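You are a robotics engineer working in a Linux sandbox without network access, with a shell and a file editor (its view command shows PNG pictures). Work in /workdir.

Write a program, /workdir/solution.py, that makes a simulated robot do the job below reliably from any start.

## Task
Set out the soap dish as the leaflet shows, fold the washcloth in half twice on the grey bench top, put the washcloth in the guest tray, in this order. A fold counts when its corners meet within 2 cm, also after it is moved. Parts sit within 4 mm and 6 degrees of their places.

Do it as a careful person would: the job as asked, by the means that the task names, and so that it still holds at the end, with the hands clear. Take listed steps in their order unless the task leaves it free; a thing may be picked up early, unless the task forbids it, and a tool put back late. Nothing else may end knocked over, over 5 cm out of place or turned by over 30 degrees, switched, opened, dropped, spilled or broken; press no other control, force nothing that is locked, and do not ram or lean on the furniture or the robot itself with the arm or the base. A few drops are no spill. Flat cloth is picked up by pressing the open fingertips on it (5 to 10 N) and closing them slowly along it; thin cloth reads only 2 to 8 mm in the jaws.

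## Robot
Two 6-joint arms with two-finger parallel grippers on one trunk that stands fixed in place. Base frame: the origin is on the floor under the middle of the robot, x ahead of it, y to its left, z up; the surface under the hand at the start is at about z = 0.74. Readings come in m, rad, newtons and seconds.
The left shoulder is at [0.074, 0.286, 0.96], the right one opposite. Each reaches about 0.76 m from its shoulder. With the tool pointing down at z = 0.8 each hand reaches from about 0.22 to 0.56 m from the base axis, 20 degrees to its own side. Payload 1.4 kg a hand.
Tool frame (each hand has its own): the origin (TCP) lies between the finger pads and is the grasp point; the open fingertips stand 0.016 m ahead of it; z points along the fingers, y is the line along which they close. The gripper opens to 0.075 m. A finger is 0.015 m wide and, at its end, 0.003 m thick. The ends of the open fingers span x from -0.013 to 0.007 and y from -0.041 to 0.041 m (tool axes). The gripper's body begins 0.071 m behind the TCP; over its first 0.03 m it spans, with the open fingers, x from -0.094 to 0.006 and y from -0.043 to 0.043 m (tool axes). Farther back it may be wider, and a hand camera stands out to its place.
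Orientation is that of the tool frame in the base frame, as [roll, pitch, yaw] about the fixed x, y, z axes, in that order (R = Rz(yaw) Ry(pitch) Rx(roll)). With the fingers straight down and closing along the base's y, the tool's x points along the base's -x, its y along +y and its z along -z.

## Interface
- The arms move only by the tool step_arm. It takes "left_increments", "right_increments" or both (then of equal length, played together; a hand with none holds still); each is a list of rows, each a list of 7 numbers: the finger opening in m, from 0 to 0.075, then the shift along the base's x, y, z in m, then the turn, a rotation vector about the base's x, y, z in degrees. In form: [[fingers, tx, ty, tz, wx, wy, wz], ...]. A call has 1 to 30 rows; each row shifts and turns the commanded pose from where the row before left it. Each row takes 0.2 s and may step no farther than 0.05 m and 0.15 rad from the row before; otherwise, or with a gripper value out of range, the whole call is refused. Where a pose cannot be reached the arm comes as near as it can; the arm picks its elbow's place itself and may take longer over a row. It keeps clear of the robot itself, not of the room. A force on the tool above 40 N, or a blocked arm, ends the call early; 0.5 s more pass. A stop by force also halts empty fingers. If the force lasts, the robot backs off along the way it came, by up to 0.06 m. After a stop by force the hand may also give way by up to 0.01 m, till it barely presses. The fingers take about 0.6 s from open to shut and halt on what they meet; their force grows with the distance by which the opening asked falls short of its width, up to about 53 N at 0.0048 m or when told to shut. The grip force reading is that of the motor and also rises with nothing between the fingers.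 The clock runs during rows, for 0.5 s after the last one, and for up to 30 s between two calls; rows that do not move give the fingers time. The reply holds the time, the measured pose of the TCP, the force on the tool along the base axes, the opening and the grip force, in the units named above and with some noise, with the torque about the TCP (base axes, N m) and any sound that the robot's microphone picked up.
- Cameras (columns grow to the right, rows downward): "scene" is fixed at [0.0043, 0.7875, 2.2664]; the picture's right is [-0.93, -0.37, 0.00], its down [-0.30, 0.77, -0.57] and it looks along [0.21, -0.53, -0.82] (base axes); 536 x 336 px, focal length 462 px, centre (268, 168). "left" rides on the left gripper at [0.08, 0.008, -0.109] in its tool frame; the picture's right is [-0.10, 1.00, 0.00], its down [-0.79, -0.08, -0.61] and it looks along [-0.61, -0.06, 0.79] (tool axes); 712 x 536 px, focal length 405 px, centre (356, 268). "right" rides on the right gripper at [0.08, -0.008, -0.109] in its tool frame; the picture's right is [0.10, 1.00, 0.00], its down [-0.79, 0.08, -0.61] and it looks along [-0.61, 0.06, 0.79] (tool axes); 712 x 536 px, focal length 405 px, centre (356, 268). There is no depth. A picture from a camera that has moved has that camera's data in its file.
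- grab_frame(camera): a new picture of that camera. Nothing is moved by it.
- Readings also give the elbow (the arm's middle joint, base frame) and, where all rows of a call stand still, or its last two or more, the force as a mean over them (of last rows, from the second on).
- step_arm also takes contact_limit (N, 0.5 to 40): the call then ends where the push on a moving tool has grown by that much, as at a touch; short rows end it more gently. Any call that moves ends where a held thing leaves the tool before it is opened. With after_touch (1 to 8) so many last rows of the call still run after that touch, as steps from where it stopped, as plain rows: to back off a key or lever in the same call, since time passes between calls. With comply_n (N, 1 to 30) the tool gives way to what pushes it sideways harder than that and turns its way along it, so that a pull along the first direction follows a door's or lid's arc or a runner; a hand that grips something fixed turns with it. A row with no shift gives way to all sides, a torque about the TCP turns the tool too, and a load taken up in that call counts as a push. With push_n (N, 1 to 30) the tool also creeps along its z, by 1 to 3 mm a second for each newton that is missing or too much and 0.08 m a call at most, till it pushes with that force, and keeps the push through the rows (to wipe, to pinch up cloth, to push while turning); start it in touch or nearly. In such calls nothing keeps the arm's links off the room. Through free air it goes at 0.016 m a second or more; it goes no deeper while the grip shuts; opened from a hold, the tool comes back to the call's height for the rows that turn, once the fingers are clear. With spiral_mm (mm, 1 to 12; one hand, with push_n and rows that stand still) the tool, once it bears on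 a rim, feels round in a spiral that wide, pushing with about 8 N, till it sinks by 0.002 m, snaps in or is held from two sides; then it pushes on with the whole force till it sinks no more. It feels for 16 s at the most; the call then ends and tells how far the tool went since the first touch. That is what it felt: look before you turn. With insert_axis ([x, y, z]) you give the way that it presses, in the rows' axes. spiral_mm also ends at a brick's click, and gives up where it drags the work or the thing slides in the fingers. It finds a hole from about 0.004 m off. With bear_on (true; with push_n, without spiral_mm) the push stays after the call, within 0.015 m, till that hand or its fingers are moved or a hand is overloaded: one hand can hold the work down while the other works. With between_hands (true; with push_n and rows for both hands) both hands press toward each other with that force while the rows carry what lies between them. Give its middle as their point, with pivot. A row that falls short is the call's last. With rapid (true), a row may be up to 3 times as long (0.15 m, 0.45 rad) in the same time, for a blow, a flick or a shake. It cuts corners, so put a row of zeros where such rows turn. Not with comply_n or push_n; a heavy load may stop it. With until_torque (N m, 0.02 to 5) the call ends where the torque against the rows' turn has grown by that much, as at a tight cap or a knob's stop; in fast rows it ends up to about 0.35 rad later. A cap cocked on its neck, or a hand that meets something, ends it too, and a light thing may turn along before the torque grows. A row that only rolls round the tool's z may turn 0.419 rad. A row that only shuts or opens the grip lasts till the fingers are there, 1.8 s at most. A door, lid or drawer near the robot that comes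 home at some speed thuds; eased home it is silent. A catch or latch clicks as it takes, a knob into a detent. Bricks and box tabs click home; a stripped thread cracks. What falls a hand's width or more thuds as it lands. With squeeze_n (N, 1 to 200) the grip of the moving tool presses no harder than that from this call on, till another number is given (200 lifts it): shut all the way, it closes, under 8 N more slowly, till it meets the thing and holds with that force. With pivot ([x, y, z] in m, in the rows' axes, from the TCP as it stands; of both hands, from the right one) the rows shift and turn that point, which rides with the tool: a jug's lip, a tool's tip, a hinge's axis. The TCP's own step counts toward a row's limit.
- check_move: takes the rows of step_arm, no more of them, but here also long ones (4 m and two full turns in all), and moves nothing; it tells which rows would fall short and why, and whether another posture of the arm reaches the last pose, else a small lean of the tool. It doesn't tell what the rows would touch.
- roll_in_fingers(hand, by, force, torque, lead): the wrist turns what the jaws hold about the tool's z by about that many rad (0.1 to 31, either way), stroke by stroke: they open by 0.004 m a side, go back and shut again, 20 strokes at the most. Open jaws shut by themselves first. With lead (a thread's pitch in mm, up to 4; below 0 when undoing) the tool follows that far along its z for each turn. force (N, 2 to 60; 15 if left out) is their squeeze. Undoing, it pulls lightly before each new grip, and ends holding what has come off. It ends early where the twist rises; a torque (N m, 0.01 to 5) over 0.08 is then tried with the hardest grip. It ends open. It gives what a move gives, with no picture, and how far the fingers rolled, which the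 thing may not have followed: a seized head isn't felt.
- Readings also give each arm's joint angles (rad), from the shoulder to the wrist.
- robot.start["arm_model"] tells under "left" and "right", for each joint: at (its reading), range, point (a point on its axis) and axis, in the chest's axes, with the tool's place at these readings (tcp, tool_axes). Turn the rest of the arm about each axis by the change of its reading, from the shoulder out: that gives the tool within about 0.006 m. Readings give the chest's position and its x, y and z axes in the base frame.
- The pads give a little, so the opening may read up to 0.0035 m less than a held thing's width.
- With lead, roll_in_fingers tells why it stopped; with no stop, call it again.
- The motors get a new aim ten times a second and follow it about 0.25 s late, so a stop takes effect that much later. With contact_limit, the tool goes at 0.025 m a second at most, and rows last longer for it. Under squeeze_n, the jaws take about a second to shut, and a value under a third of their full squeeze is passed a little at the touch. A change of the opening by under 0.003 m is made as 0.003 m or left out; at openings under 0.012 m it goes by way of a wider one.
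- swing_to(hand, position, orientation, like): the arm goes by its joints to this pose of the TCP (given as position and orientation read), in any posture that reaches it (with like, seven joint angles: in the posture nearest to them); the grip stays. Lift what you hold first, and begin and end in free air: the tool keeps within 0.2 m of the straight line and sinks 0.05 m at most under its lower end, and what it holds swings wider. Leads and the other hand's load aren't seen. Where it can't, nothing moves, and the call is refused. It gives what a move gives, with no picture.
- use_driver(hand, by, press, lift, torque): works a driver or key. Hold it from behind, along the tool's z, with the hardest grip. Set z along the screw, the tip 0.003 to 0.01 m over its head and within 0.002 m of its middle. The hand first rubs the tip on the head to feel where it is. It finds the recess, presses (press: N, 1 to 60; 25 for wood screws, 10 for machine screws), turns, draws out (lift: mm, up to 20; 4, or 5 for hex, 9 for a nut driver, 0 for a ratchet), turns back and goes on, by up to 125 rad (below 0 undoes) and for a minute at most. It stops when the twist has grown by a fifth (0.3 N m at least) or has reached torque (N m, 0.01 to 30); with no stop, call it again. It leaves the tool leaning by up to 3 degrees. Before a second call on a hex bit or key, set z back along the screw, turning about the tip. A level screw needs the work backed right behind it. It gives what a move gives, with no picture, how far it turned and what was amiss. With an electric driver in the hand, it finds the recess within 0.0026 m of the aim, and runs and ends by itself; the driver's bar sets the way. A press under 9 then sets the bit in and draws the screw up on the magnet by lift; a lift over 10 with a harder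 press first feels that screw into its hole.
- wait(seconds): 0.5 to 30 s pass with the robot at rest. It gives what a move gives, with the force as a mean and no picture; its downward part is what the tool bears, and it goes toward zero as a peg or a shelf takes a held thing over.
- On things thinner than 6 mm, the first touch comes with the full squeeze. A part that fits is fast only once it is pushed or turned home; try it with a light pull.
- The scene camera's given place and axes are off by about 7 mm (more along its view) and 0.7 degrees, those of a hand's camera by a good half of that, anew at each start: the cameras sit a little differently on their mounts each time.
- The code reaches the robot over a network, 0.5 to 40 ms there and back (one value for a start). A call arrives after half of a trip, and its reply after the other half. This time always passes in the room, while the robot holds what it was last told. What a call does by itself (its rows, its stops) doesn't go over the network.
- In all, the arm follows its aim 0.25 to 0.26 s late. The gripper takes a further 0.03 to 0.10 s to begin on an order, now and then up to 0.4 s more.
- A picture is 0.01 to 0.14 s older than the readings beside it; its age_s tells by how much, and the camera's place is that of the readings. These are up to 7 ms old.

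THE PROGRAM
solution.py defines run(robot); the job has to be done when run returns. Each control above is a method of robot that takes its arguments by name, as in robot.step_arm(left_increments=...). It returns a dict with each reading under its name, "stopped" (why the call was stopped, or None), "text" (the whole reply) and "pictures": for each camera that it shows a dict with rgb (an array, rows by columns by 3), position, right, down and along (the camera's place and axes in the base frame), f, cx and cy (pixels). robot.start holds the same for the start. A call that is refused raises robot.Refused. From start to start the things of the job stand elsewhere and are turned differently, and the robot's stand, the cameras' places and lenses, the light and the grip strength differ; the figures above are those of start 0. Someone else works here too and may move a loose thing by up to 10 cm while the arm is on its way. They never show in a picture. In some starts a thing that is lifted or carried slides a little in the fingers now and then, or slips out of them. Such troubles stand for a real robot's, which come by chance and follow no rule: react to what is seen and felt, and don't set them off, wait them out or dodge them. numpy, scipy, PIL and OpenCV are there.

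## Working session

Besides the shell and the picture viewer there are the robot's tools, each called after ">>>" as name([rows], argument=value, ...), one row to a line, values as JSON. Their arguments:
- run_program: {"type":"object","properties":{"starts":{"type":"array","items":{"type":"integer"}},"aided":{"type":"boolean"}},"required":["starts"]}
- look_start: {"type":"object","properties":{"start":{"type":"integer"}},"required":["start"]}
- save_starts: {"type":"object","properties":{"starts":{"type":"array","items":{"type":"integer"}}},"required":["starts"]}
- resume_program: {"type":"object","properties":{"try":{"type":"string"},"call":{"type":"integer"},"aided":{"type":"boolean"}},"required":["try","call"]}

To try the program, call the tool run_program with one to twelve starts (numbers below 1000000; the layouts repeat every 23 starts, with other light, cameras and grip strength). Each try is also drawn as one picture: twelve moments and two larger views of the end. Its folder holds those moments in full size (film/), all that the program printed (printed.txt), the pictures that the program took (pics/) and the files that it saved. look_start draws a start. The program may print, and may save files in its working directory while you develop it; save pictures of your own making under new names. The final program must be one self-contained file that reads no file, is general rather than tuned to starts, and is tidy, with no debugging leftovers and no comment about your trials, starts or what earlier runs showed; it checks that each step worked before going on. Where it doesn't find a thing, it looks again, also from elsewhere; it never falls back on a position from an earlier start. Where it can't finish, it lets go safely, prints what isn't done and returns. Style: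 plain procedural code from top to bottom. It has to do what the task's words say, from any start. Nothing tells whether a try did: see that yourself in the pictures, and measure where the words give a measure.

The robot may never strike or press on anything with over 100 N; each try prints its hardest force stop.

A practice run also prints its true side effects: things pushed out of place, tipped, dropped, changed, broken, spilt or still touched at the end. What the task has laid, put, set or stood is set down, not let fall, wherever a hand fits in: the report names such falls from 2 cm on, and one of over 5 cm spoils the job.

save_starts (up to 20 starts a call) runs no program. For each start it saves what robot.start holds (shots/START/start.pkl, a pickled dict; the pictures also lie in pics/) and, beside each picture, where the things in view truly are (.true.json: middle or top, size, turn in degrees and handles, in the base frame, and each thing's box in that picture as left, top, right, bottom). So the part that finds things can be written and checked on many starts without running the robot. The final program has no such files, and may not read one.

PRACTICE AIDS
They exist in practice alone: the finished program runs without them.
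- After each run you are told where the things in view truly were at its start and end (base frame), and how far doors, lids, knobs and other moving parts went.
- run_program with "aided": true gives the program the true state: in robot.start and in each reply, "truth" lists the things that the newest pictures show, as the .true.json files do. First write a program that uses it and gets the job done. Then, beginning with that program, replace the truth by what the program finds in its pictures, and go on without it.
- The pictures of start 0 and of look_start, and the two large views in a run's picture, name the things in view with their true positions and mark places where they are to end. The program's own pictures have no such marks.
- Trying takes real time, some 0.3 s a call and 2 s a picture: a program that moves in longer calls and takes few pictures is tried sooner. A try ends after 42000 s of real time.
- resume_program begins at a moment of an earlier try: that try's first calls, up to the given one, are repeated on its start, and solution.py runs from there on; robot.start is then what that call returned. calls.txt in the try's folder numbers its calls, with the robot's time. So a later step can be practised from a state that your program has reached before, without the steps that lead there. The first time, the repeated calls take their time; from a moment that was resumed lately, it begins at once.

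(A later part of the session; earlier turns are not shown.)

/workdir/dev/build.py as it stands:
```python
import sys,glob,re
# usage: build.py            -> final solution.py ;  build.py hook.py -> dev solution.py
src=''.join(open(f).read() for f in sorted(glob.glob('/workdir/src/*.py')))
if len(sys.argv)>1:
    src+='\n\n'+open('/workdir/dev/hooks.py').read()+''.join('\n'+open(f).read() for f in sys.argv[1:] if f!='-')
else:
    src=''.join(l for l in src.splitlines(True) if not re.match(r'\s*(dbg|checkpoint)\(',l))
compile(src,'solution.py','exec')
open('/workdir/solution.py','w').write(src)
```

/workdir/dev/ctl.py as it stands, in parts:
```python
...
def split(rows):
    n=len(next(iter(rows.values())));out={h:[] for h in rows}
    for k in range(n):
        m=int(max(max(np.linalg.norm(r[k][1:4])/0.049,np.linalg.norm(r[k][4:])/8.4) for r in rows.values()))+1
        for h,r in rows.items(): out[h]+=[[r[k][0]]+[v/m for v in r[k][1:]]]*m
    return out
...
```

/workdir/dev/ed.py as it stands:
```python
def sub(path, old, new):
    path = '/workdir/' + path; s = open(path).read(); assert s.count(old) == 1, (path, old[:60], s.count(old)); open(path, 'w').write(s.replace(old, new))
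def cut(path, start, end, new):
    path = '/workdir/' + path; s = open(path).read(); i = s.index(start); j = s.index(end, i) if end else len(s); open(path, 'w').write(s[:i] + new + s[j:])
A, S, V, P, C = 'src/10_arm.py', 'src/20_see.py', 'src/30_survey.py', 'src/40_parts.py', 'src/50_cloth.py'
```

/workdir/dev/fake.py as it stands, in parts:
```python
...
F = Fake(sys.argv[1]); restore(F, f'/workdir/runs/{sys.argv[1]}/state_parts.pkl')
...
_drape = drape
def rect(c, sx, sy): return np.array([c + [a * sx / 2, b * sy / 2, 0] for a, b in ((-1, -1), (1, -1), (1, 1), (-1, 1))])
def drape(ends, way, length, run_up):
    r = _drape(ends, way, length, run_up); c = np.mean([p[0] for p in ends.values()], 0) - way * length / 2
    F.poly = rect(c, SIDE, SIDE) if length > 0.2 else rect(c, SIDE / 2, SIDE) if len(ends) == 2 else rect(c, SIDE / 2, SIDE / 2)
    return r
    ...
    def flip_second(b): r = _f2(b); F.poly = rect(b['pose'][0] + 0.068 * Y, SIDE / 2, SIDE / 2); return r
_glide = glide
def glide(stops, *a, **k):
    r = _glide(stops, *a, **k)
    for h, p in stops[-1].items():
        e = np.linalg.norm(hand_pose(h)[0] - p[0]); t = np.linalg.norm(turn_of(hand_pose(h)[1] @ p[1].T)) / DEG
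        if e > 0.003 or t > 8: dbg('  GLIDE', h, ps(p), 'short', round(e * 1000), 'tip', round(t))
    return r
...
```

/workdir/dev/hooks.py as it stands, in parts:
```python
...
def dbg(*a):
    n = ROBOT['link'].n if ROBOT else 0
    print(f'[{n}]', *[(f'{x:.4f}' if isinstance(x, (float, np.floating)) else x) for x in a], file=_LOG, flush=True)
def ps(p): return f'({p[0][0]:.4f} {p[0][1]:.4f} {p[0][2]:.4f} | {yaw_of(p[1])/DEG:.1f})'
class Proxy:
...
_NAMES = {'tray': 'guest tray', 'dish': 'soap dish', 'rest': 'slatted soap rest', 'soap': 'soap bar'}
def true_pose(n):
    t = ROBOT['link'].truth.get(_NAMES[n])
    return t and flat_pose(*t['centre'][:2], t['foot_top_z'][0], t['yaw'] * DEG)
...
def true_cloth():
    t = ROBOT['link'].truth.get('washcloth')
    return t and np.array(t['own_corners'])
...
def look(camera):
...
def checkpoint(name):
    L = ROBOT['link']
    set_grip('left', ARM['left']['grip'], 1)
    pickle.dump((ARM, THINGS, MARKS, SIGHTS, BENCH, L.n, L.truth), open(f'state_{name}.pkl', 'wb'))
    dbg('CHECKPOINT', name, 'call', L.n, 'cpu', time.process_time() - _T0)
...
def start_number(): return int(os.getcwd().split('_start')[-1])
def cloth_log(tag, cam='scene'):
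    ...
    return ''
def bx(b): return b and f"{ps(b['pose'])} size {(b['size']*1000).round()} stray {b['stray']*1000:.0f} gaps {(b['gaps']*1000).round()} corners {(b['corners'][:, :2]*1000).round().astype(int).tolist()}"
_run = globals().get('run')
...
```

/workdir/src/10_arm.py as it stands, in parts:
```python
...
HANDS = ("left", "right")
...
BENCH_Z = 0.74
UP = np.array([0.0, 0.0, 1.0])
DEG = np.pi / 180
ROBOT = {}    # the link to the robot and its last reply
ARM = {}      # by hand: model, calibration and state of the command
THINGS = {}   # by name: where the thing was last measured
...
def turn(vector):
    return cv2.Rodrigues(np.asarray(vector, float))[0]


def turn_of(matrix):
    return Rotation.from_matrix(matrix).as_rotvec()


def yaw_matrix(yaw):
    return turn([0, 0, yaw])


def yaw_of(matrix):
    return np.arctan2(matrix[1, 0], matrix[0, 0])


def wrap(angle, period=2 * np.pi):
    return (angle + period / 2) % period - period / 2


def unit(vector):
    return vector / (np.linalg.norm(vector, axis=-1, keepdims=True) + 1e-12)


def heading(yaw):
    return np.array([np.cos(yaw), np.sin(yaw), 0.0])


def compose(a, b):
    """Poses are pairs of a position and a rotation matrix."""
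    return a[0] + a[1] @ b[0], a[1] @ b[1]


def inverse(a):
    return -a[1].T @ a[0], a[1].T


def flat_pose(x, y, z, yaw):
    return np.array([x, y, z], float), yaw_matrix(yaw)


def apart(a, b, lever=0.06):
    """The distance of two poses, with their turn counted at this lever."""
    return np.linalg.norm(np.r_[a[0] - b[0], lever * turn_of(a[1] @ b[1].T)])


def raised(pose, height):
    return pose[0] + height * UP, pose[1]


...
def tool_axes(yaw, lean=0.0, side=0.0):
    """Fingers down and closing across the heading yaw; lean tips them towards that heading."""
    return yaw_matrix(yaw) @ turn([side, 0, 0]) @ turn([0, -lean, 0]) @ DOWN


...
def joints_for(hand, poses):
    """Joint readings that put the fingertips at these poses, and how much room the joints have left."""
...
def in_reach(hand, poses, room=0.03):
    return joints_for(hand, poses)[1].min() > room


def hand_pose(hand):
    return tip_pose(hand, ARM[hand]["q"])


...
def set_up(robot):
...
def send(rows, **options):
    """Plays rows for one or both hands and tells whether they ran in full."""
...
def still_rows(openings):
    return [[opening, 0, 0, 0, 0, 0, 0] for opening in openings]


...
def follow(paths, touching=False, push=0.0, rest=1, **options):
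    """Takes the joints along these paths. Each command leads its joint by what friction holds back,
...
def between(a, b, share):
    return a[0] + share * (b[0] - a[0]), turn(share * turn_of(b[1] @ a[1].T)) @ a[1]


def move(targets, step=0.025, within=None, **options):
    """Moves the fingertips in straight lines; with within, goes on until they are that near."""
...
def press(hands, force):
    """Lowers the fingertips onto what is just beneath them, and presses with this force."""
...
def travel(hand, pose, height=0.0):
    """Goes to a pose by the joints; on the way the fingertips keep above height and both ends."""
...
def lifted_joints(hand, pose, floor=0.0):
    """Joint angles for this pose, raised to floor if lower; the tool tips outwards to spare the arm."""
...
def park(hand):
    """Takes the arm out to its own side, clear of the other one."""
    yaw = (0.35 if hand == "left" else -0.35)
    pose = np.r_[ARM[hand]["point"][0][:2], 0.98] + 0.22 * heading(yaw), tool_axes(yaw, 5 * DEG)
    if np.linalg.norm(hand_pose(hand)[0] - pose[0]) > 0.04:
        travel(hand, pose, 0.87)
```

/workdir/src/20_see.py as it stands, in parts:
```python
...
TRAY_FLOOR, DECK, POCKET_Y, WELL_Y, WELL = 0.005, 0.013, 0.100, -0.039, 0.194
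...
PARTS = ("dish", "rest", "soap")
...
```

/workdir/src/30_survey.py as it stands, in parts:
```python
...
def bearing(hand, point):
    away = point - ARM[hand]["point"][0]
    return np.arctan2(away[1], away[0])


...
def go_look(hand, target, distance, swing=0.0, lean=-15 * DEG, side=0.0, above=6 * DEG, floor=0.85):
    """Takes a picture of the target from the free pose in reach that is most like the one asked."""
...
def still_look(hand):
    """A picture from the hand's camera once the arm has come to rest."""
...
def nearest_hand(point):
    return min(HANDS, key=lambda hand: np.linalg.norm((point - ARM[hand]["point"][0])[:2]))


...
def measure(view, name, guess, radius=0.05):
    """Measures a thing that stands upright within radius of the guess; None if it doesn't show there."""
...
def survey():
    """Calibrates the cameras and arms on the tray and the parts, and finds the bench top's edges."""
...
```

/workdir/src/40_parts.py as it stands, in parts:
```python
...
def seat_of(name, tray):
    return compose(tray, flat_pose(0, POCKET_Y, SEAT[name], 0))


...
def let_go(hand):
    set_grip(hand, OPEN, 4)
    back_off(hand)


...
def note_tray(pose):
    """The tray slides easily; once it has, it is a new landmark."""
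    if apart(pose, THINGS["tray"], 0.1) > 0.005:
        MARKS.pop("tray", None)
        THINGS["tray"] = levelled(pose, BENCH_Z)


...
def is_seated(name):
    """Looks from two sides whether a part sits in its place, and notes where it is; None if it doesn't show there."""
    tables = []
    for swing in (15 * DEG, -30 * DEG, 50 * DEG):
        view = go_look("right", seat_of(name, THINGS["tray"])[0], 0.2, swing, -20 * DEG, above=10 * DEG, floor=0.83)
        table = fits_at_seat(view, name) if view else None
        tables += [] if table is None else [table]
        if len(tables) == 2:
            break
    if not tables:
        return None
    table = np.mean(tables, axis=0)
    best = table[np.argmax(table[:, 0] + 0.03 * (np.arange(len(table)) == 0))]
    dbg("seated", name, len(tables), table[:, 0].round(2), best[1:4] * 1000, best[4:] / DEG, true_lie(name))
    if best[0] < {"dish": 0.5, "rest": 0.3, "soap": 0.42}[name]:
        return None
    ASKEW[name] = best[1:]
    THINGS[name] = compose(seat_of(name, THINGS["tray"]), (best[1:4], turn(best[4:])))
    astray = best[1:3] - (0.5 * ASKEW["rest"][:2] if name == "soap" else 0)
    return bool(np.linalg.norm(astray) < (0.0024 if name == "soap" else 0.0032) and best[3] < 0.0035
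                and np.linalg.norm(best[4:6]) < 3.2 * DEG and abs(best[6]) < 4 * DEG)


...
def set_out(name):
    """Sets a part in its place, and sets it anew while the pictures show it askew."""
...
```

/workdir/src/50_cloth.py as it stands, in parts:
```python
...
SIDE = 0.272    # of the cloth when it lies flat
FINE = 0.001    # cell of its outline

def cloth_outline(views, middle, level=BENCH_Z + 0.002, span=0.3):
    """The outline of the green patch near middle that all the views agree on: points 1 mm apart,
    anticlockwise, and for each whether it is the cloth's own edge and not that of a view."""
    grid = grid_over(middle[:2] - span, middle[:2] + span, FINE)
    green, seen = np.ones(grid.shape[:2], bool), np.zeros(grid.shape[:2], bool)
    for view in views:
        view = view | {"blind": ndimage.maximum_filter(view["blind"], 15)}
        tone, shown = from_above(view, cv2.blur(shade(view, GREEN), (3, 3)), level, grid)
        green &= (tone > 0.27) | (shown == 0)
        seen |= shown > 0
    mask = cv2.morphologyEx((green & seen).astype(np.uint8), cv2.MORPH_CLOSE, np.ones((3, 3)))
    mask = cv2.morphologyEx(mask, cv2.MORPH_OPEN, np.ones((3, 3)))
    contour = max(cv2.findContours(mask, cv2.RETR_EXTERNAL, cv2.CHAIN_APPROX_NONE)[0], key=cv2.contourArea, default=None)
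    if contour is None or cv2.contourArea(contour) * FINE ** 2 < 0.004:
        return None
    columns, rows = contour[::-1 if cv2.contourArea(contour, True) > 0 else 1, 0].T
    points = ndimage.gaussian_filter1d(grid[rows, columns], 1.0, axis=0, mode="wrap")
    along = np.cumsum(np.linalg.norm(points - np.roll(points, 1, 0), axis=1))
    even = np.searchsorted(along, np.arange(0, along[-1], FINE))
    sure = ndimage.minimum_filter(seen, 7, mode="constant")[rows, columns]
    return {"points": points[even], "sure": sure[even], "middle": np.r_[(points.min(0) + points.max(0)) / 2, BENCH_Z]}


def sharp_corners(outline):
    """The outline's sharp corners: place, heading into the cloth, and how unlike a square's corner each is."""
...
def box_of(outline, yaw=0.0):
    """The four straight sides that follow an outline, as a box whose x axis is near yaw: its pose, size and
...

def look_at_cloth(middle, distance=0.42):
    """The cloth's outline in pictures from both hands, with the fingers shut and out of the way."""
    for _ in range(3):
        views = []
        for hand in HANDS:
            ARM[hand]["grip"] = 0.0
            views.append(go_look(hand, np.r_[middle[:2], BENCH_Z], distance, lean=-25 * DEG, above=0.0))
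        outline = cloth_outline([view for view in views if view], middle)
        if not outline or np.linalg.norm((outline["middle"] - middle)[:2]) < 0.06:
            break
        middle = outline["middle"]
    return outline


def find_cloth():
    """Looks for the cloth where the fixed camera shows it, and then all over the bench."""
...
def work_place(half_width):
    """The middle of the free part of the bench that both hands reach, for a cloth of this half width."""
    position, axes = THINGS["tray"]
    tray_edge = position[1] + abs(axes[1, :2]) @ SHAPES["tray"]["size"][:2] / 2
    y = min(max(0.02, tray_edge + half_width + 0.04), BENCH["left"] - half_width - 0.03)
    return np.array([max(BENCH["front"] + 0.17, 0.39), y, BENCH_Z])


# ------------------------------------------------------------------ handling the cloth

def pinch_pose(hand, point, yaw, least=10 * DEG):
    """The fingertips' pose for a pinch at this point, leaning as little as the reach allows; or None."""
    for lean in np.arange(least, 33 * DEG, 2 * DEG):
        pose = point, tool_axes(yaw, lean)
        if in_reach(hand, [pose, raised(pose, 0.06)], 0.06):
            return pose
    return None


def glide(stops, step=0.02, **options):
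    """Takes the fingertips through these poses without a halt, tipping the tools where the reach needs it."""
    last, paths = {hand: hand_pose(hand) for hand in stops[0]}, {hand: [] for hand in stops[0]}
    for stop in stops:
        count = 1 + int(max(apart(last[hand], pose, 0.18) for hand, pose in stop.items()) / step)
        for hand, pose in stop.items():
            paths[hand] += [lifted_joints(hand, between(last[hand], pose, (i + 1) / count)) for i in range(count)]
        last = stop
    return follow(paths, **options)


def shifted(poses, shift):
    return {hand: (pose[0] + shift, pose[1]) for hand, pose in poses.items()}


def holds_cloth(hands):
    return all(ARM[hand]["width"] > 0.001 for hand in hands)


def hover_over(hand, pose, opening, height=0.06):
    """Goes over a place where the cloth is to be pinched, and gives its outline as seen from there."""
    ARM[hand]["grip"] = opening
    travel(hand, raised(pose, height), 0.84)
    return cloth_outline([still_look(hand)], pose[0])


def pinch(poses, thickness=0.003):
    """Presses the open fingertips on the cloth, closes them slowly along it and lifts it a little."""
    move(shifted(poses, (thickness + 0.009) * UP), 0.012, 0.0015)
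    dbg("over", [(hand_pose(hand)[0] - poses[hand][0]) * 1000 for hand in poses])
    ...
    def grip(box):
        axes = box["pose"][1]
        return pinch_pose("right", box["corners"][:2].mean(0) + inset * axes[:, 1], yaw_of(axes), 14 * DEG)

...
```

View /workdir/view/m.png

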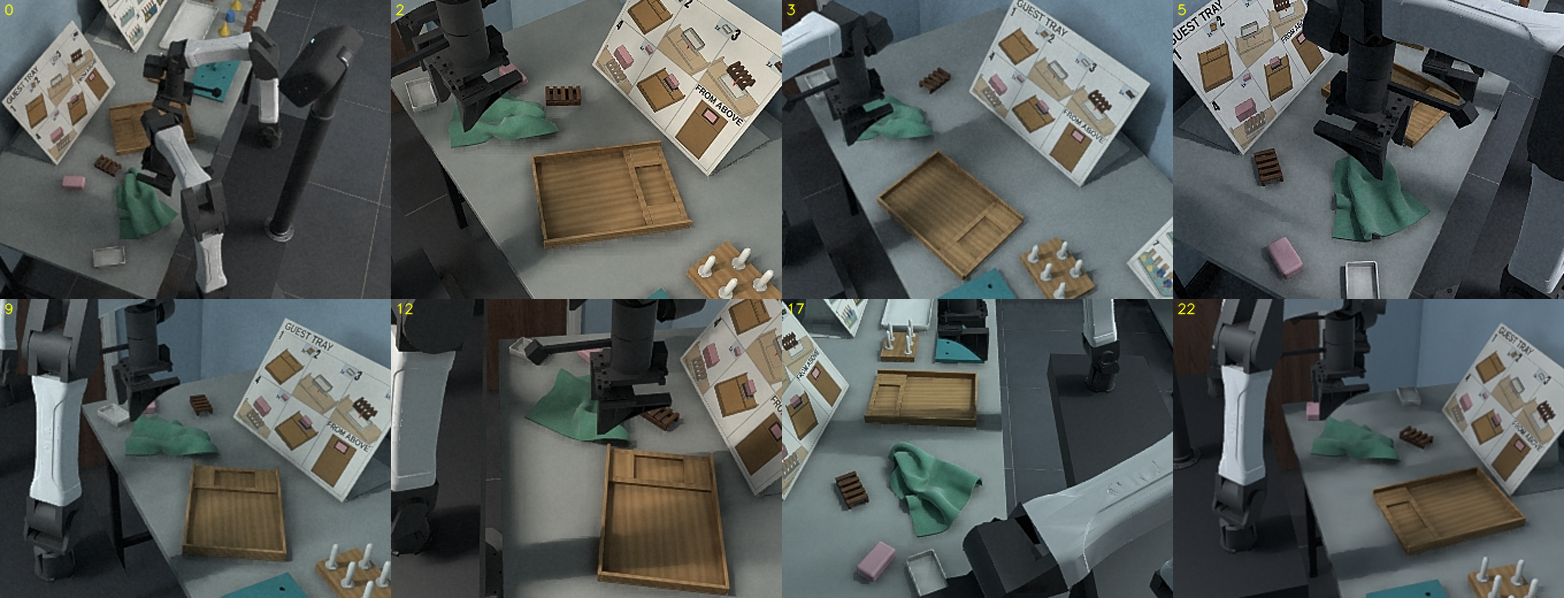

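```bash
cd /workdir/dev && python3 - <<'E'
from ed import *
sub(P, '''    for swing in (15 * DEG, -30 * DEG, 50 * DEG):
        view = go_look("right", seat_of(name, THINGS["tray"])[0], 0.2, swing, -20 * DEG, above=10 * DEG, floor=0.83)
''', '''    for swing, lean in np.array([(15, -20), (-30, 10), (50, -5)]) * DEG:
        view = go_look("right", seat_of(name, THINGS["tray"])[0], 0.2, swing, lean, above=10 * DEG, floor=0.83)
''')
sub(C, '''    mask = cv2.morphologyEx(mask, cv2.MORPH_OPEN, np.ones((3, 3)))
''', '''    _, labels, stats, centres = cv2.connectedComponentsWithStats(cv2.morphologyEx(mask, cv2.MORPH_OPEN, np.ones((3, 3))))
    pieces = (stats[:, cv2.CC_STAT_AREA] > 800) & (np.linalg.norm(centres * FINE - span, axis=1) < 0.2)
    mask = (pieces[labels] & (labels > 0)).astype(np.uint8)
    if not mask.any():
        return None
    mask |= cv2.fillConvexPoly(0 * mask, cv2.convexHull(cv2.findNonZero(mask)), 1) & ~seen
''')
sub(C, '''key=cv2.contourArea, default=None)
    if contour is None or cv2.contourArea''', '''key=cv2.contourArea)
    if cv2.contourArea''')
sub(C, '''def look_at_cloth(middle, distance=0.42):''', '''def look_at_cloth(middle, distance=0.42, level=0.002, above=5 * DEG):''')
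sub(C, '''lean=-25 * DEG, above=0.0))
        outline = cloth_outline([view for view in views if view], middle)''', '''lean=-25 * DEG, above=above))
        outline = cloth_outline([view for view in views if view], middle, level)''')
sub(C, '''def cloth_outline(views, middle, level=BENCH_Z + 0.002, span=0.3):''', '''def cloth_outline(views, middle, level=0.002, span=0.3):''')
sub(C, '''(3, 3)), level, grid)''', '''(3, 3)), BENCH_Z + level, grid)''')
cut(C, '''# ------------------------------------------------------------------ handling the cloth''', None, '''# ------------------------------------------------------------------ handling the cloth

TRY = {}


def pinch_pose(hand, point, yaw, least=10 * DEG):
    """The fingertips' pose for a pinch at this point, leaning as little as the reach allows; or None."""
    for lean in np.arange(least, 33 * DEG, 2 * DEG):
        pose = point, tool_axes(yaw, lean)
        if in_reach(hand, [pose, raised(pose, 0.06)], 0.06):
            return pose
    return None


def glide(stops, step=0.02, **options):
    """Takes the fingertips through these poses without a halt, tipping the tools where the reach needs it."""
    last, paths = {hand: hand_pose(hand) for hand in stops[0]}, {hand: [] for hand in stops[0]}
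    for stop in stops:
        count = 1 + int(max(apart(last[hand], pose, 0.18) for hand, pose in stop.items()) / step)
        for hand, pose in stop.items():
            paths[hand] += [lifted_joints(hand, between(last[hand], pose, (i + 1) / count)) for i in range(count)]
        last = stop
    return follow(paths, **options)


def shifted(poses, shift):
    return {hand: (pose[0] + shift, pose[1]) for hand, pose in poses.items()}


def tipped(pose, way, tilt):
    """The pose with the fingers tipped so that they point along way."""
    return pose[0], turn(np.cross(way, UP) * tilt) @ pose[1]


def holds_cloth(hands):
    return all(ARM[hand]["width"] > 0.001 for hand in hands)


def hover_over(hand, pose, opening, level=0.002, height=0.06):
    """Goes over a place where the cloth is to be pinched, and gives its outline as seen from there."""
    ARM[hand]["grip"] = opening
    travel(hand, raised(pose, height), 0.84)
    return cloth_outline([still_look(hand)], pose[0], level)


def poise(poses):
    """Brings the fingertips to these poses with care that both stand equally high."""
    move(poses, 0.012)
    for slack in (0.0015, 0.0015, 0.0018, 0.0022, 0.003):
        off = {hand: joints_for(hand, [pose])[0] for hand, pose in poses.items() if apart(hand_pose(hand), pose, 0.12) > slack}
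        if off:
            follow(off)


def shut_slowly(hands):
    widths = {hand: min(ARM[hand]["width"], ARM[hand]["grip"]) for hand in hands}
    steps = np.arange(1, 3 + max(max(widths.values()) - 0.012, 0) // 0.004) * 0.004
    return send({hand: still_rows(list(np.where(width - steps > 0.0119, width - steps, 0.0)) + [0.0, 0.0])
                 for hand, width in widths.items()}, squeeze_n=200)


def pinch(poses, thickness=0.003, force=7):
    """Presses the open fingertips on the cloth and closes them slowly along it."""
    poise(shifted(poses, (thickness + 0.007) * UP))
    dbg("over", pinch_log(poses))
    move(shifted(poses, (thickness - 0.002) * UP), 0.005, touching=True)
    for _ in range(3):
        press(poses, force)
        dbg("pressed", pinch_log(poses))
        if shut_slowly(poses):
            break
    dbg("closed", pinch_log(poses))
    for hand in poses:
        ARM[hand]["grip"] = 0.0
    return holds_cloth(poses)


def release(hands, opening=0.03):
    """Opens the fingers on cloth that lies on something, and draws them back clear of it."""
    for hand in hands:
        ARM[hand]["grip"] = opening
    for _ in range(2):
        if send({hand: still_rows([opening] * 3) for hand in hands}):
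            break
    poses = {hand: hand_pose(hand) for hand in hands}
    glide([{hand: (pose[0] + 0.06 * UP - 0.07 * pose[1][:, 2] * [1, 1, 0], pose[1]) for hand, pose in poses.items()}], 0.014)


def drape(ends, way, path):
    """Lays down cloth that hangs from the hands, so that it trails behind them. They go along way to the
    poses ends; path tells how far before and how high over these they pass."""
    stops = [shifted(ends, height * UP - before * way) for before, height in path]
    glide(stops[:1], rest=3)
    dbg("hanging", cloth_log("hanging"), [ps(hand_pose(hand)) for hand in ends])
    glide(stops[1:], 0.015)
    dbg("draped", pinch_log(stops[-1]), cloth_log("draped"))
    held = holds_cloth(ends)
    release(ends)
    return held


def path_onto_bench(length, thickness):
    """A path for drape that drags the lower edge a good way, so that no corner stays tucked under."""
    return [(length + 0.085, length + 0.022), (length + 0.06, length - 0.008), (length, length - 0.032),
            (0.04, 0.04), (0.0, 0.008 + thickness)]


# ------------------------------------------------------------------ spreading the cloth

def corner_grip(hand, corner, way):
    """How to pinch a corner so that it lies untwisted once the hands have drawn the cloth along way:
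    the cost, the pose of the pinch and the hand's last heading; None if out of reach."""
    last = np.angle(-way[0] + (-1j if hand == "left" else 1j))
    for cost, twist in enumerate((TRY[hand] + np.array([0, 20, -20, 45, -45, 70, -70, 90, -90])) * DEG):
        inset = 0.022 + 0.003 * abs(np.sin(2 * twist)) - 0.003 * np.sin(twist) ** 2
        point = corner["place"] + inset * heading(corner["inwards"] - 10 * DEG * np.sin(2 * twist))
        pose = pinch_pose(hand, point, corner["inwards"] + twist, 10 * DEG if point[0] > 0.27 else 4 * DEG)
        if pose and abs(wrap(last + twist)) < 100 * DEG:
            return corner["cost"] + 0.3 * cost, pose, wrap(last + twist)
    return None


def choose_corners(outline, tried):
    """The two corners of the outline that most likely are the ends of one of the cloth's edges."""
    corners, plans = sharp_corners(outline), []
    for left in corners:
        for right in corners:
            edge = left["place"] - right["place"]
            if not 0.16 < np.linalg.norm(edge) < SIDE + 0.02 or unit(edge)[1] < 0.4:
                continue
            way = X * np.sign(np.cross(edge, outline["points"].mean(0) @ np.eye(2, 3) - right["place"])[2])
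            grips = corner_grip("left", left, way), corner_grip("right", right, way)
            repeats = sum(np.linalg.norm([left["place"] - a, right["place"] - b]) < 0.03 for a, b in tried)
            if all(grips):
                cost = grips[0][0] + grips[1][0] - np.linalg.norm(edge) / 0.02 - 6 * unit(edge)[1] + repeats
                plans.append((cost, {"left": left, "right": right}, way))
    dbg("corners", [(c["place"][:2].round(3).tolist(), round(c["inwards"] / DEG), round(float(c["cost"]), 1)) for c in corners])
    dbg("pairs", [(round(float(p[0]), 1), p[1]["left"]["place"][:2].round(3).tolist(), p[1]["right"]["place"][:2].round(3).tolist(), p[2][0]) for p in plans])
    return min(plans, key=lambda plan: plan[0])[1:] if plans else None


def grip_from_close(hand, corner, way):
    """Goes over a corner and chooses the pinch anew from what shows there."""
    outline = hover_over(hand, corner_grip(hand, corner, way)[1], 0.03)
    near = [c for c in (sharp_corners(outline) if outline else []) if np.linalg.norm(c["place"] - corner["place"]) < 0.025]
    dbg("corner", hand, corner, near)
    return near and corner_grip(hand, min(near, key=lambda c: c["cost"]), way)


def spread(corners, way):
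    """Lifts the cloth by two corners, stretches their edge and draws it down flat onto the bench."""
    yaws, missing = {}, HANDS
    park("right")
    for _ in range(3):
        grips = {hand: grip_from_close(hand, corners[hand], way) for hand in missing}
        if not all(grips.values()):
            break
        yaws |= {hand: grip[2] for hand, grip in grips.items()}
        poses = {hand: grip[1] for hand, grip in grips.items()}
        pinch(poses)
        glide([shifted(poses, 0.025 * UP)], 0.01)
        missing = [hand for hand in HANDS if not holds_cloth([hand])]
        if not missing:
            break
    if missing:
        return release(HANDS)
    middle = work_place(SIDE / 2)

    def stretched(x, z, half, share):
        return {hand: (np.array([x, middle[1] + side * half, z]), tool_axes(share * yaws[hand], 10 * DEG))
                for hand, side in zip(HANDS, (1, -1))}

    glide([{hand: raised(hand_pose(hand), 0.08) for hand in HANDS}, stretched(0.37, 1.04, 0.11, 0.4)])
    glide([stretched(0.37, 1.04, 0.12, 0.8)], 0.012)
    dbg("stretched", hand_pose("left")[0] - hand_pose("right")[0])
    drape(stretched(middle[0] + 0.12 * way[0], BENCH_Z, 0.12, 0.8), way,
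          [(0.27, 0.29), (0.245, 0.235), (0.115, 0.085), (0.0, 0.012)])


# ------------------------------------------------------------------ folding the cloth

def box_near(outline, box):
    """The box as a closer look shows it, if it still lies there."""
    seen = outline and box_of(outline, yaw_of(box["pose"][1]))
    dbg("box near", bx(seen))
    return seen if seen and np.linalg.norm(seen["pose"][0] - box["pose"][0]) < 0.03 else None


def box_from(hand, box, level):
    """The box as one hand sees it in a close picture that shows all of it."""
    middle, ARM[hand]["grip"] = box["pose"][0], 0.0
    swing = yaw_of(box["pose"][1]) - bearing(hand, middle)
    view = go_look(hand, middle, 0.14 + 0.6 * box["size"].max(), swing, -12 * DEG, above=16 * DEG)
    return view and box_near(cloth_outline([view], middle, level), box)


def side_grip(hand, box):
    """The pose for a pinch at the middle of the box's left or right side."""
    side = 1 if hand == "left" else -1
    axes = box["pose"][1]
    point = box["corners"][[2, 3] if hand == "left" else [0, 1]].mean(0) + axes @ [TRY["offset1"], -side * 0.02, 0]
    return pinch_pose(hand, point, yaw_of(axes) - side * np.pi / 2, 12 * DEG)


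def pinch_sides(box, opening):
    poses = {}
    for hand in HANDS:
        pose = side_grip(hand, box)
        seen = pose and box_near(hover_over(hand, pose, opening), box)
        poses[hand] = seen and side_grip(hand, seen)
        if not poses[hand]:
            return None
    dbg("fold 1 at", [ps(p) for p in poses.values()])
    if pinch(poses):
        dbg("pinched", cloth_log("pinched"), look("left") and look("right") and "")
        return poses
    return release(HANDS)


def fold_first(box):
    """Pinches the flat cloth at the middle of both sides, lifts it till the halves hang together, and lays it down."""
    poses = pinch_sides(box, TRY["opening1"])
    if not poses:
        return False
    length = SIDE / 2 - TRY["opening1"] / 2 + 0.003
    glide([shifted(poses, (length + 0.025) * UP)])
    half = np.linalg.norm(poses["left"][0] - poses["right"][0]) / 2 + 0.001
    middle = work_place(SIDE / 2) - 0.055 * X
    ends = {hand: tipped((middle + side * half * Y, tool_axes(-side * np.pi / 2, 12 * DEG)), X, TRY["tilt1"] * DEG)
            for hand, side in zip(HANDS, (1, -1))}
    return drape(ends, -X, path_onto_bench(length, 0.006))


def fold_second(box):
    """Pinches the strip at its middle, lifts it till the halves hang together, and lays it down."""
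    end = work_place(SIDE / 4) - 0.055 * X
    hand = nearest_hand(box["pose"][0] + 0.02 * Y)
    seen = box_from(hand, box, 0.006)
    if not seen:
        return False
    middle, axes = seen["pose"]
    side = 1 if hand == "left" else -1
    pose = pinch_pose(hand, middle + axes @ [-0.002, -side * TRY["offset2"], 0], yaw_of(axes))
    if not pose:
        return False
    box_near(hover_over(hand, pose, TRY["opening2"], 0.006), box)
    dbg("fold 2 at", hand, ps(pose))
    if not pinch({hand: pose}, 0.006):
        release([hand])
        return False
    dbg("pinched", cloth_log("pinched"), look(hand) and "")
    length = SIDE / 2 - TRY["opening2"] / 2 + 0.003
    glide([{hand: raised(pose, length + 0.03)}])
    last = tipped((end, yaw_matrix(-side * np.pi / 2) @ axes.T @ pose[1]), X, TRY["tilt2"] * DEG)
    return drape({hand: last}, -X, path_onto_bench(length, 0.011))


# ------------------------------------------------------------------ carrying the cloth

def take_folded(box):
    """Pinches the folded cloth at the middle of its near side, where the second fold is."""
    seen = box_from("right", box, 0.010)
    if not seen:
        return False
    inwards, (tilt, inset, opening) = seen["pose"][1][:, 0], TRY["take"]
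    point = seen["corners"][[0, 3]].mean(0) + inset * inwards + opening / 2 * np.sin(tilt * DEG) * UP
    pose = tipped((point, tool_axes(yaw_of(seen["pose"][1]) + np.pi / 2, 10 * DEG)), inwards, tilt * DEG)
    ARM["right"]["grip"] = opening
    travel("right", (point - 0.05 * pose[1][:, 2] + 0.02 * UP, pose[1]), 0.84)
    dbg("carry at", ps(pose), still_look("right") and "")
    if not pinch({"right": pose}, 0.010 if tilt < 20 else 0.002, 7 if tilt < 20 else 1.5):
        release(["right"])
        return False
    dbg("pinched", cloth_log("pinched"), look("right") and "")
    glide([{"right": (point + 0.03 * inwards + 0.08 * UP, pose[1])},
           {"right": (point + 0.06 * inwards + 0.15 * UP, tool_axes(np.pi / 2, 10 * DEG))}])
    return holds_cloth(["right"])


def well_ends(tray):
    """Where the hand ends when it draws the cloth across the tray's compartment, and which way it goes."""
    well = compose(tray, flat_pose(0, WELL_Y, TRAY_FLOOR, 0))
    easiest = bearing("right", well[0]) + 22 * DEG
    yaw = easiest + wrap(yaw_of(well[1]) + np.pi / 2 - easiest, np.pi)
    way = heading(yaw + np.pi / 2)
    return {"right": tipped((well[0] + 0.052 * way, tool_axes(yaw, 10 * DEG)), -way, TRY["tilt3"] * DEG)}, way


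def lay_in_tray(length=0.12):
    """Draws the hanging cloth over the tray's wall, which bends its lower edge back, and down into the compartment."""
    ends, way = well_ends(THINGS["tray"])
    glide([shifted(ends, (length + 0.07) * UP - 0.07 * way)], 0.025)
    found = measure(still_look("right"), "tray", THINGS["tray"], 0.12)
    if found:
        note_tray(found["pose"])
        ends, way = well_ends(found["pose"])
    glide([shifted(ends, (length + 0.05) * UP - 0.17 * way)])
    return drape(ends, way, [(0.172, length + 0.004), (0.115, length - 0.01), (0.065, 0.07), (0.03, 0.04), (0.0, 0.018)])
''')
sub('dev/hooks.py', 'def bx(b)', '''def pinch_log(poses):
    out = ''
    for h, p in poses.items():
        n = hand_pose(h); d = n[0] - p[0]; close = unit(p[1][:, 1] * [1, 1, 0])
        out += f"{h[0]}: along {d @ close * 1000:.1f} across {d @ np.cross(close, UP) * 1000:.1f} z {d[2] * 1000:.1f} tilt {(np.arcsin(n[1][2, 1]) - np.arcsin(p[1][2, 1])) / DEG:.2f} yaw {turn_of(n[1] @ p[1].T)[2] / DEG:.1f} w {ARM[h]['width'] * 1000:.1f} | "
    return out
def bx(b)''')
E
cat > x9.py <<'E'
def seen_box(tag, middle, distance=0.42, level=0.002):
    o = look_at_cloth(middle, distance, level); b = o and box_of(o)
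    dbg('BOX', tag, bx(b)); cloth_log(tag)
    return o, b
def true_gap(pairs):
    c = true_cloth(); return max(np.linalg.norm(c[i] - c[j]) for i, j in pairs)
ALL = [(i, j) for i in range(4) for j in range(i)]
def true_flat():
    c = true_cloth(); return min(np.linalg.norm(c[i] - c[i - 1]) for i in range(4)) > 0.262 and min(np.linalg.norm(c[i] - c[i - 2]) for i in range(2)) > 0.368
def unpinch(opening):
    for _ in range(2):
        if send({h: still_rows(list(np.arange(0.012, opening + 0.001, 0.006))) for h in HANDS}): break
    for h in HANDS: ARM[h]['grip'] = opening
    glide([{h: raised(hand_pose(h), 0.05) for h in HANDS}], 0.012); cloth_log('unpinched')
def corner_pictures(box):
    for hand, i in (('left', 2), ('right', 1)):
        ARM[hand]['grip'] = 0.0
        go_look(hand, box['corners'][i], 0.18, 0.0, -10 * DEG, above=16 * DEG, floor=0.81)
def cloth_experiment(v):
    TRY.update(v); print('variant', list(v.values()), end=': ')
    outline = find_cloth(); cloth_log('heap'); tried = []
    for attempt in range(3):
        for above in (14, -5, 0):
            choice = outline and choose_corners(outline, tried)
            if choice: break
            outline = look_at_cloth(outline['middle'] if outline else work_place(SIDE / 2), 0.46, above=above * DEG)
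        if not choice: return print('no corners')
        tried.append((choice[0]['left']['place'], choice[0]['right']['place']))
        spread(*choice)
        outline, box = seen_box('flat', work_place(SIDE / 2))
        op = ROBOT['link'].truth['washcloth']['lies_open']; print('open', op, true_flat(), end=' ')
        if true_flat(): break
    else:
        if op < 0.9: return print()
    checkpoint('flat')
    if v['pre'] and pinch_sides(box, v['pre']): unpinch(v['pre'])
    for _ in range(2):
        if fold_first(box): break
        outline, box = seen_box('flat again', box['pose'][0])
    outline, box = seen_box('half', work_place(SIDE / 2), 0.36, 0.006)
    g = min(true_gap([(0, 3), (1, 2)]), true_gap([(0, 1), (2, 3)])); print('half', round(g * 1000), end=' ')
    checkpoint('half')
    if g > 0.07: return print()
    for _ in range(2):
        if fold_second(box): break
        outline, box = seen_box('half again', box['pose'][0], 0.36, 0.006)
    outline, box = seen_box('quarter', work_place(SIDE / 4), 0.3, 0.01)
    print('quarter', round(true_gap(ALL) * 1000), end=' ')
    corner_pictures(box)
    checkpoint('quarter')
    if true_gap(ALL) > 0.08: return print()
    if take_folded(box):
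        drape({'right': tipped((work_place(SIDE / 4) - 0.055 * X, tool_axes(np.pi / 2, 10 * DEG)), X, v['tilt3'] * DEG)}, -X, path_onto_bench(0.12, 0.011))
    outline, box = seen_box('moved', work_place(SIDE / 4), 0.3, 0.01)
    print('moved', round(true_gap(ALL) * 1000), end=' ')
    TRY['take'] = v['take2']
    if take_folded(box): lay_in_tray()
    well = compose(THINGS['tray'], flat_pose(0, WELL_Y, 0, 0))
    ARM['right']['grip'] = 0.0; w = go_look('right', well[0], 0.3, lean=-20 * DEG, above=15 * DEG)
    o = w and cloth_outline([w], well[0], 0.015, 0.14); dbg('BOX tray', ps(well), bx(o and box_of(o, yaw_of(well[1]))))
    park('right'); cloth_log('tray'); print('tray', round(true_gap(ALL) * 1000))
KEYS = 'left right pre opening1 offset1 tilt1 opening2 offset2 tilt2 take take2 tilt3'.split()
TA, TB, TC, TD = (45, 0.014, 0.05), (45, 0.022, 0.05), (0, 0.012, 0.04), (28, 0.016, 0.05)
ROWS = [(45, -45, 0, 0.045, 0.001, 30, 0.07, 0.002, 30, TA, TC, 0), (90, 0, 0.045, 0.045, 0.001, 30, 0.05, 0.002, 30, TB, TA, 20),
        (45, 0, 0, 0.07, 0.001, 30, 0.07, 0.004, 0, TD, TB, 0), (45, -45, 0.07, 0.07, 0.002, 0, 0.05, 0.004, 0, TA, TD, 20),
        (90, -45, 0.03, 0.06, 0.001, 30, 0.06, 0.002, 30, TB, TC, 0), (45, 0, 0.06, 0.03, 0.002, 0, 0.04, 0.002, 30, TC, TA, 20)]
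def variant(i): return dict(zip(KEYS, ROWS[i % len(ROWS)]))
E
cat > e9.py <<'E'
STARTS = [3, 5, 7, 9, 10, 11, 2, 4, 13, 15, 16, 18]
def parts_report():
    t=true_pose('tray')
    for n in PARTS:
        p=ROBOT['link'].truth.get(_NAMES[n])
        if p and t:
            o=compose(inverse(seat_of(n,t)),true_pose(n)); print(n,(o[0]*1000).round(0),round(wrap(yaw_of(o[1]),np.pi)/DEG),p['tilt'],end='; ')
    print()
def run(robot):
    set_up(Proxy(robot))
    assert survey()
    checkpoint('survey')
    for name in PARTS:
        try: ok = set_out(name); print(name,ok,ROBOT['link'].n,end=' ')
        except Exception:
            dbg(traceback.format_exc()); print(name, 'EXC', end=' ')
            for h in HANDS: let_go(h)
        checkpoint(name)
    park('right'); look('scene')
    parts_report()
    checkpoint('parts')
    cloth_experiment(variant(STARTS.index(start_number())))
E
cd /workdir && python3 - <<'E'
p='dev/fake.py'; s=open(p).read()
i=s.index('def drape(ends'); j=s.index('_glide = glide')
s=s[:i]+'''def drape(ends, way, path):
    r = _drape(ends, way, path); length = 0.24 if path[0][1] > 0.2 else 0.12; c = np.mean([p[0] for p in ends.values()], 0) - way * length / 2
    F.poly = rect(c, SIDE, SIDE) if length > 0.2 else rect(c, SIDE / 2, SIDE) if len(ends) == 2 else rect(c, SIDE / 2, SIDE / 2)
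    return r
def true_flat(): return True
'''+s[j:]
s=s.replace("if e > 0.003 or t > 8:","if e > 0.003 or t > 5:")
open(p,'w').write(s)
E
python3 dev/build.py dev/x9.py dev/e9.py && for r in 2:0 15:1 22:2 17:3 0:4 6:5; do python3 dev/fake.py 016_start${r%:*} "cloth_experiment(variant(${r#*:}))" 2>&1 | tail -4; grep GLIDE /tmp/fake_start0/dbg.txt | cut -c1-90; done
```

```text
variant [45, -45, 0, 0.045, 0.001, 30, 0.07, 0.002, 30, (45, 0.014, 0.05), (0, 0.012, 0.04), 0]: open 1.0 True half 0 quarter 0 moved 0 tray 0
time 295.69999999999976 calls 1190
[1050]   GLIDE right (0.3700 -0.0693 1.0400 | -108.0) short 1 tip 5
[1053]   GLIDE left (0.5820 0.1707 0.7520 | 108.0) short 0 tip 6
[1053]   GLIDE right (0.5820 -0.0693 0.7520 | -108.0) short 0 tip 13
[1147]   GLIDE right (0.4709 0.0197 0.9077 | -90.0) short 0 tip 10
[1148]   GLIDE right (0.6120 0.0200 0.8820 | -90.0) short 0 tip 33
[1175]   GLIDE right (0.4691 0.0196 0.8900 | -90.0) short 0 tip 9
variant [90, 0, 0.045, 0.045, 0.001, 30, 0.05, 0.002, 30, (45, 0.022, 0.05), (45, 0.014, 0.05), 20]: open 1.0 True half 0 quarter 0 moved 0 tray 0
time 315.5999999999997 calls 609
[566]   GLIDE right (0.5560 0.0200 0.8820 | -86.5) short 0 tip 6
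variant [45, 0, 0, 0.07, 0.001, 30, 0.07, 0.004, 0, (28, 0.016, 0.05), (45, 0.022, 0.05), 0]: open 1.0 True half 0 quarter 0 moved 0 tray 0
time 295.59999999999974 calls 742
[602]   GLIDE right (0.3700 -0.0200 1.0400 | -144.0) short 0 tip 8
[603]   GLIDE right (0.3700 -0.0300 1.0400 | -108.0) short 0 tip 7
[606]   GLIDE right (0.5140 -0.0300 0.7520 | -108.0) short 0 tip 6
[664]   GLIDE left (0.5280 0.0220 0.8660 | 90.0) short 1 tip 12
[700]   GLIDE right (0.5440 0.0220 0.8820 | -90.0) short 0 tip 24
[728]   GLIDE right (0.5525 -0.2127 0.9350 | -176.7) short 0 tip 10
[731]   GLIDE right (0.5582 -0.3126 0.9150 | -176.7) short 0 tip 8
variant [45, -45, 0.07, 0.07, 0.002, 0, 0.05, 0.004, 0, (45, 0.014, 0.05), (28, 0.016, 0.05), 20]: open 1.0 True half 0 quarter 0 moved 0 tray 0
time 307.1999999999997 calls 663
[511]   GLIDE left (0.5660 0.1400 0.7520 | 108.0) short 0 tip 6
[511]   GLIDE right (0.5660 -0.1000 0.7520 | -108.0) short 0 tip 7
[555]   GLIDE left (0.5800 0.1372 0.8660 | 90.0) short 0 tip 14
[555]   GLIDE right (0.5800 -0.0972 0.8660 | -90.0) short 0 tip 15
[585]   GLIDE left (0.5900 0.0200 0.8760 | 90.0) short 0 tip 26
[620]   GLIDE right (0.4546 0.0199 0.9077 | -90.0) short 0 tip 9
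[621]   GLIDE right (0.5960 0.0200 0.8820 | -86.5) short 0 tip 14
[648]   GLIDE right (0.4565 0.0198 0.9017 | -90.0) short 0 tip 9
variant [90, -45, 0.03, 0.06, 0.001, 30, 0.06, 0.002, 30, (45, 0.022, 0.05), (0, 0.012, 0.04), 0]: open 1.0 True half 0 quarter 0 moved 0 tray 0
time 307.99999999999966 calls 559
[404]   GLIDE right (0.3700 -0.0817 1.0400 | -108.0) short 0 tip 5
[517]   GLIDE right (0.5640 0.0200 0.8820 | -90.0) short 0 tip 25
variant [45, 0, 0.06, 0.03, 0.002, 0, 0.04, 0.002, 30, (0, 0.012, 0.04), (45, 0.014, 0.05), 20]: open 1.0 True half 0 quarter 0 moved 0 tray 0
time 311.89999999999975 calls 595
[439]   GLIDE right (0.3700 -0.0576 1.0400 | -144.0) short 0 tip 6
[440]   GLIDE right (0.3700 -0.0676 1.0400 | -108.0) short 1 tip 6
[443]   GLIDE left (0.5820 0.1724 0.7520 | 108.0) short 0 tip 5
[443]   GLIDE right (0.5820 -0.0676 0.7520 | -108.0) short 0 tip 14
[487]   GLIDE left (0.6160 0.1694 0.8860 | 90.0) short 0 tip 19
[487]   GLIDE right (0.6160 -0.0647 0.8860 | -90.0) short 0 tip 26
[552]   GLIDE right (0.4687 0.0196 0.8900 | -90.0) short 0 tip 9
[553]   GLIDE right (0.6120 0.0200 0.8820 | -86.5) short 0 tip 17
[580]   GLIDE right (0.4707 0.0197 0.9077 | -90.0) short 0 tip 11
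```

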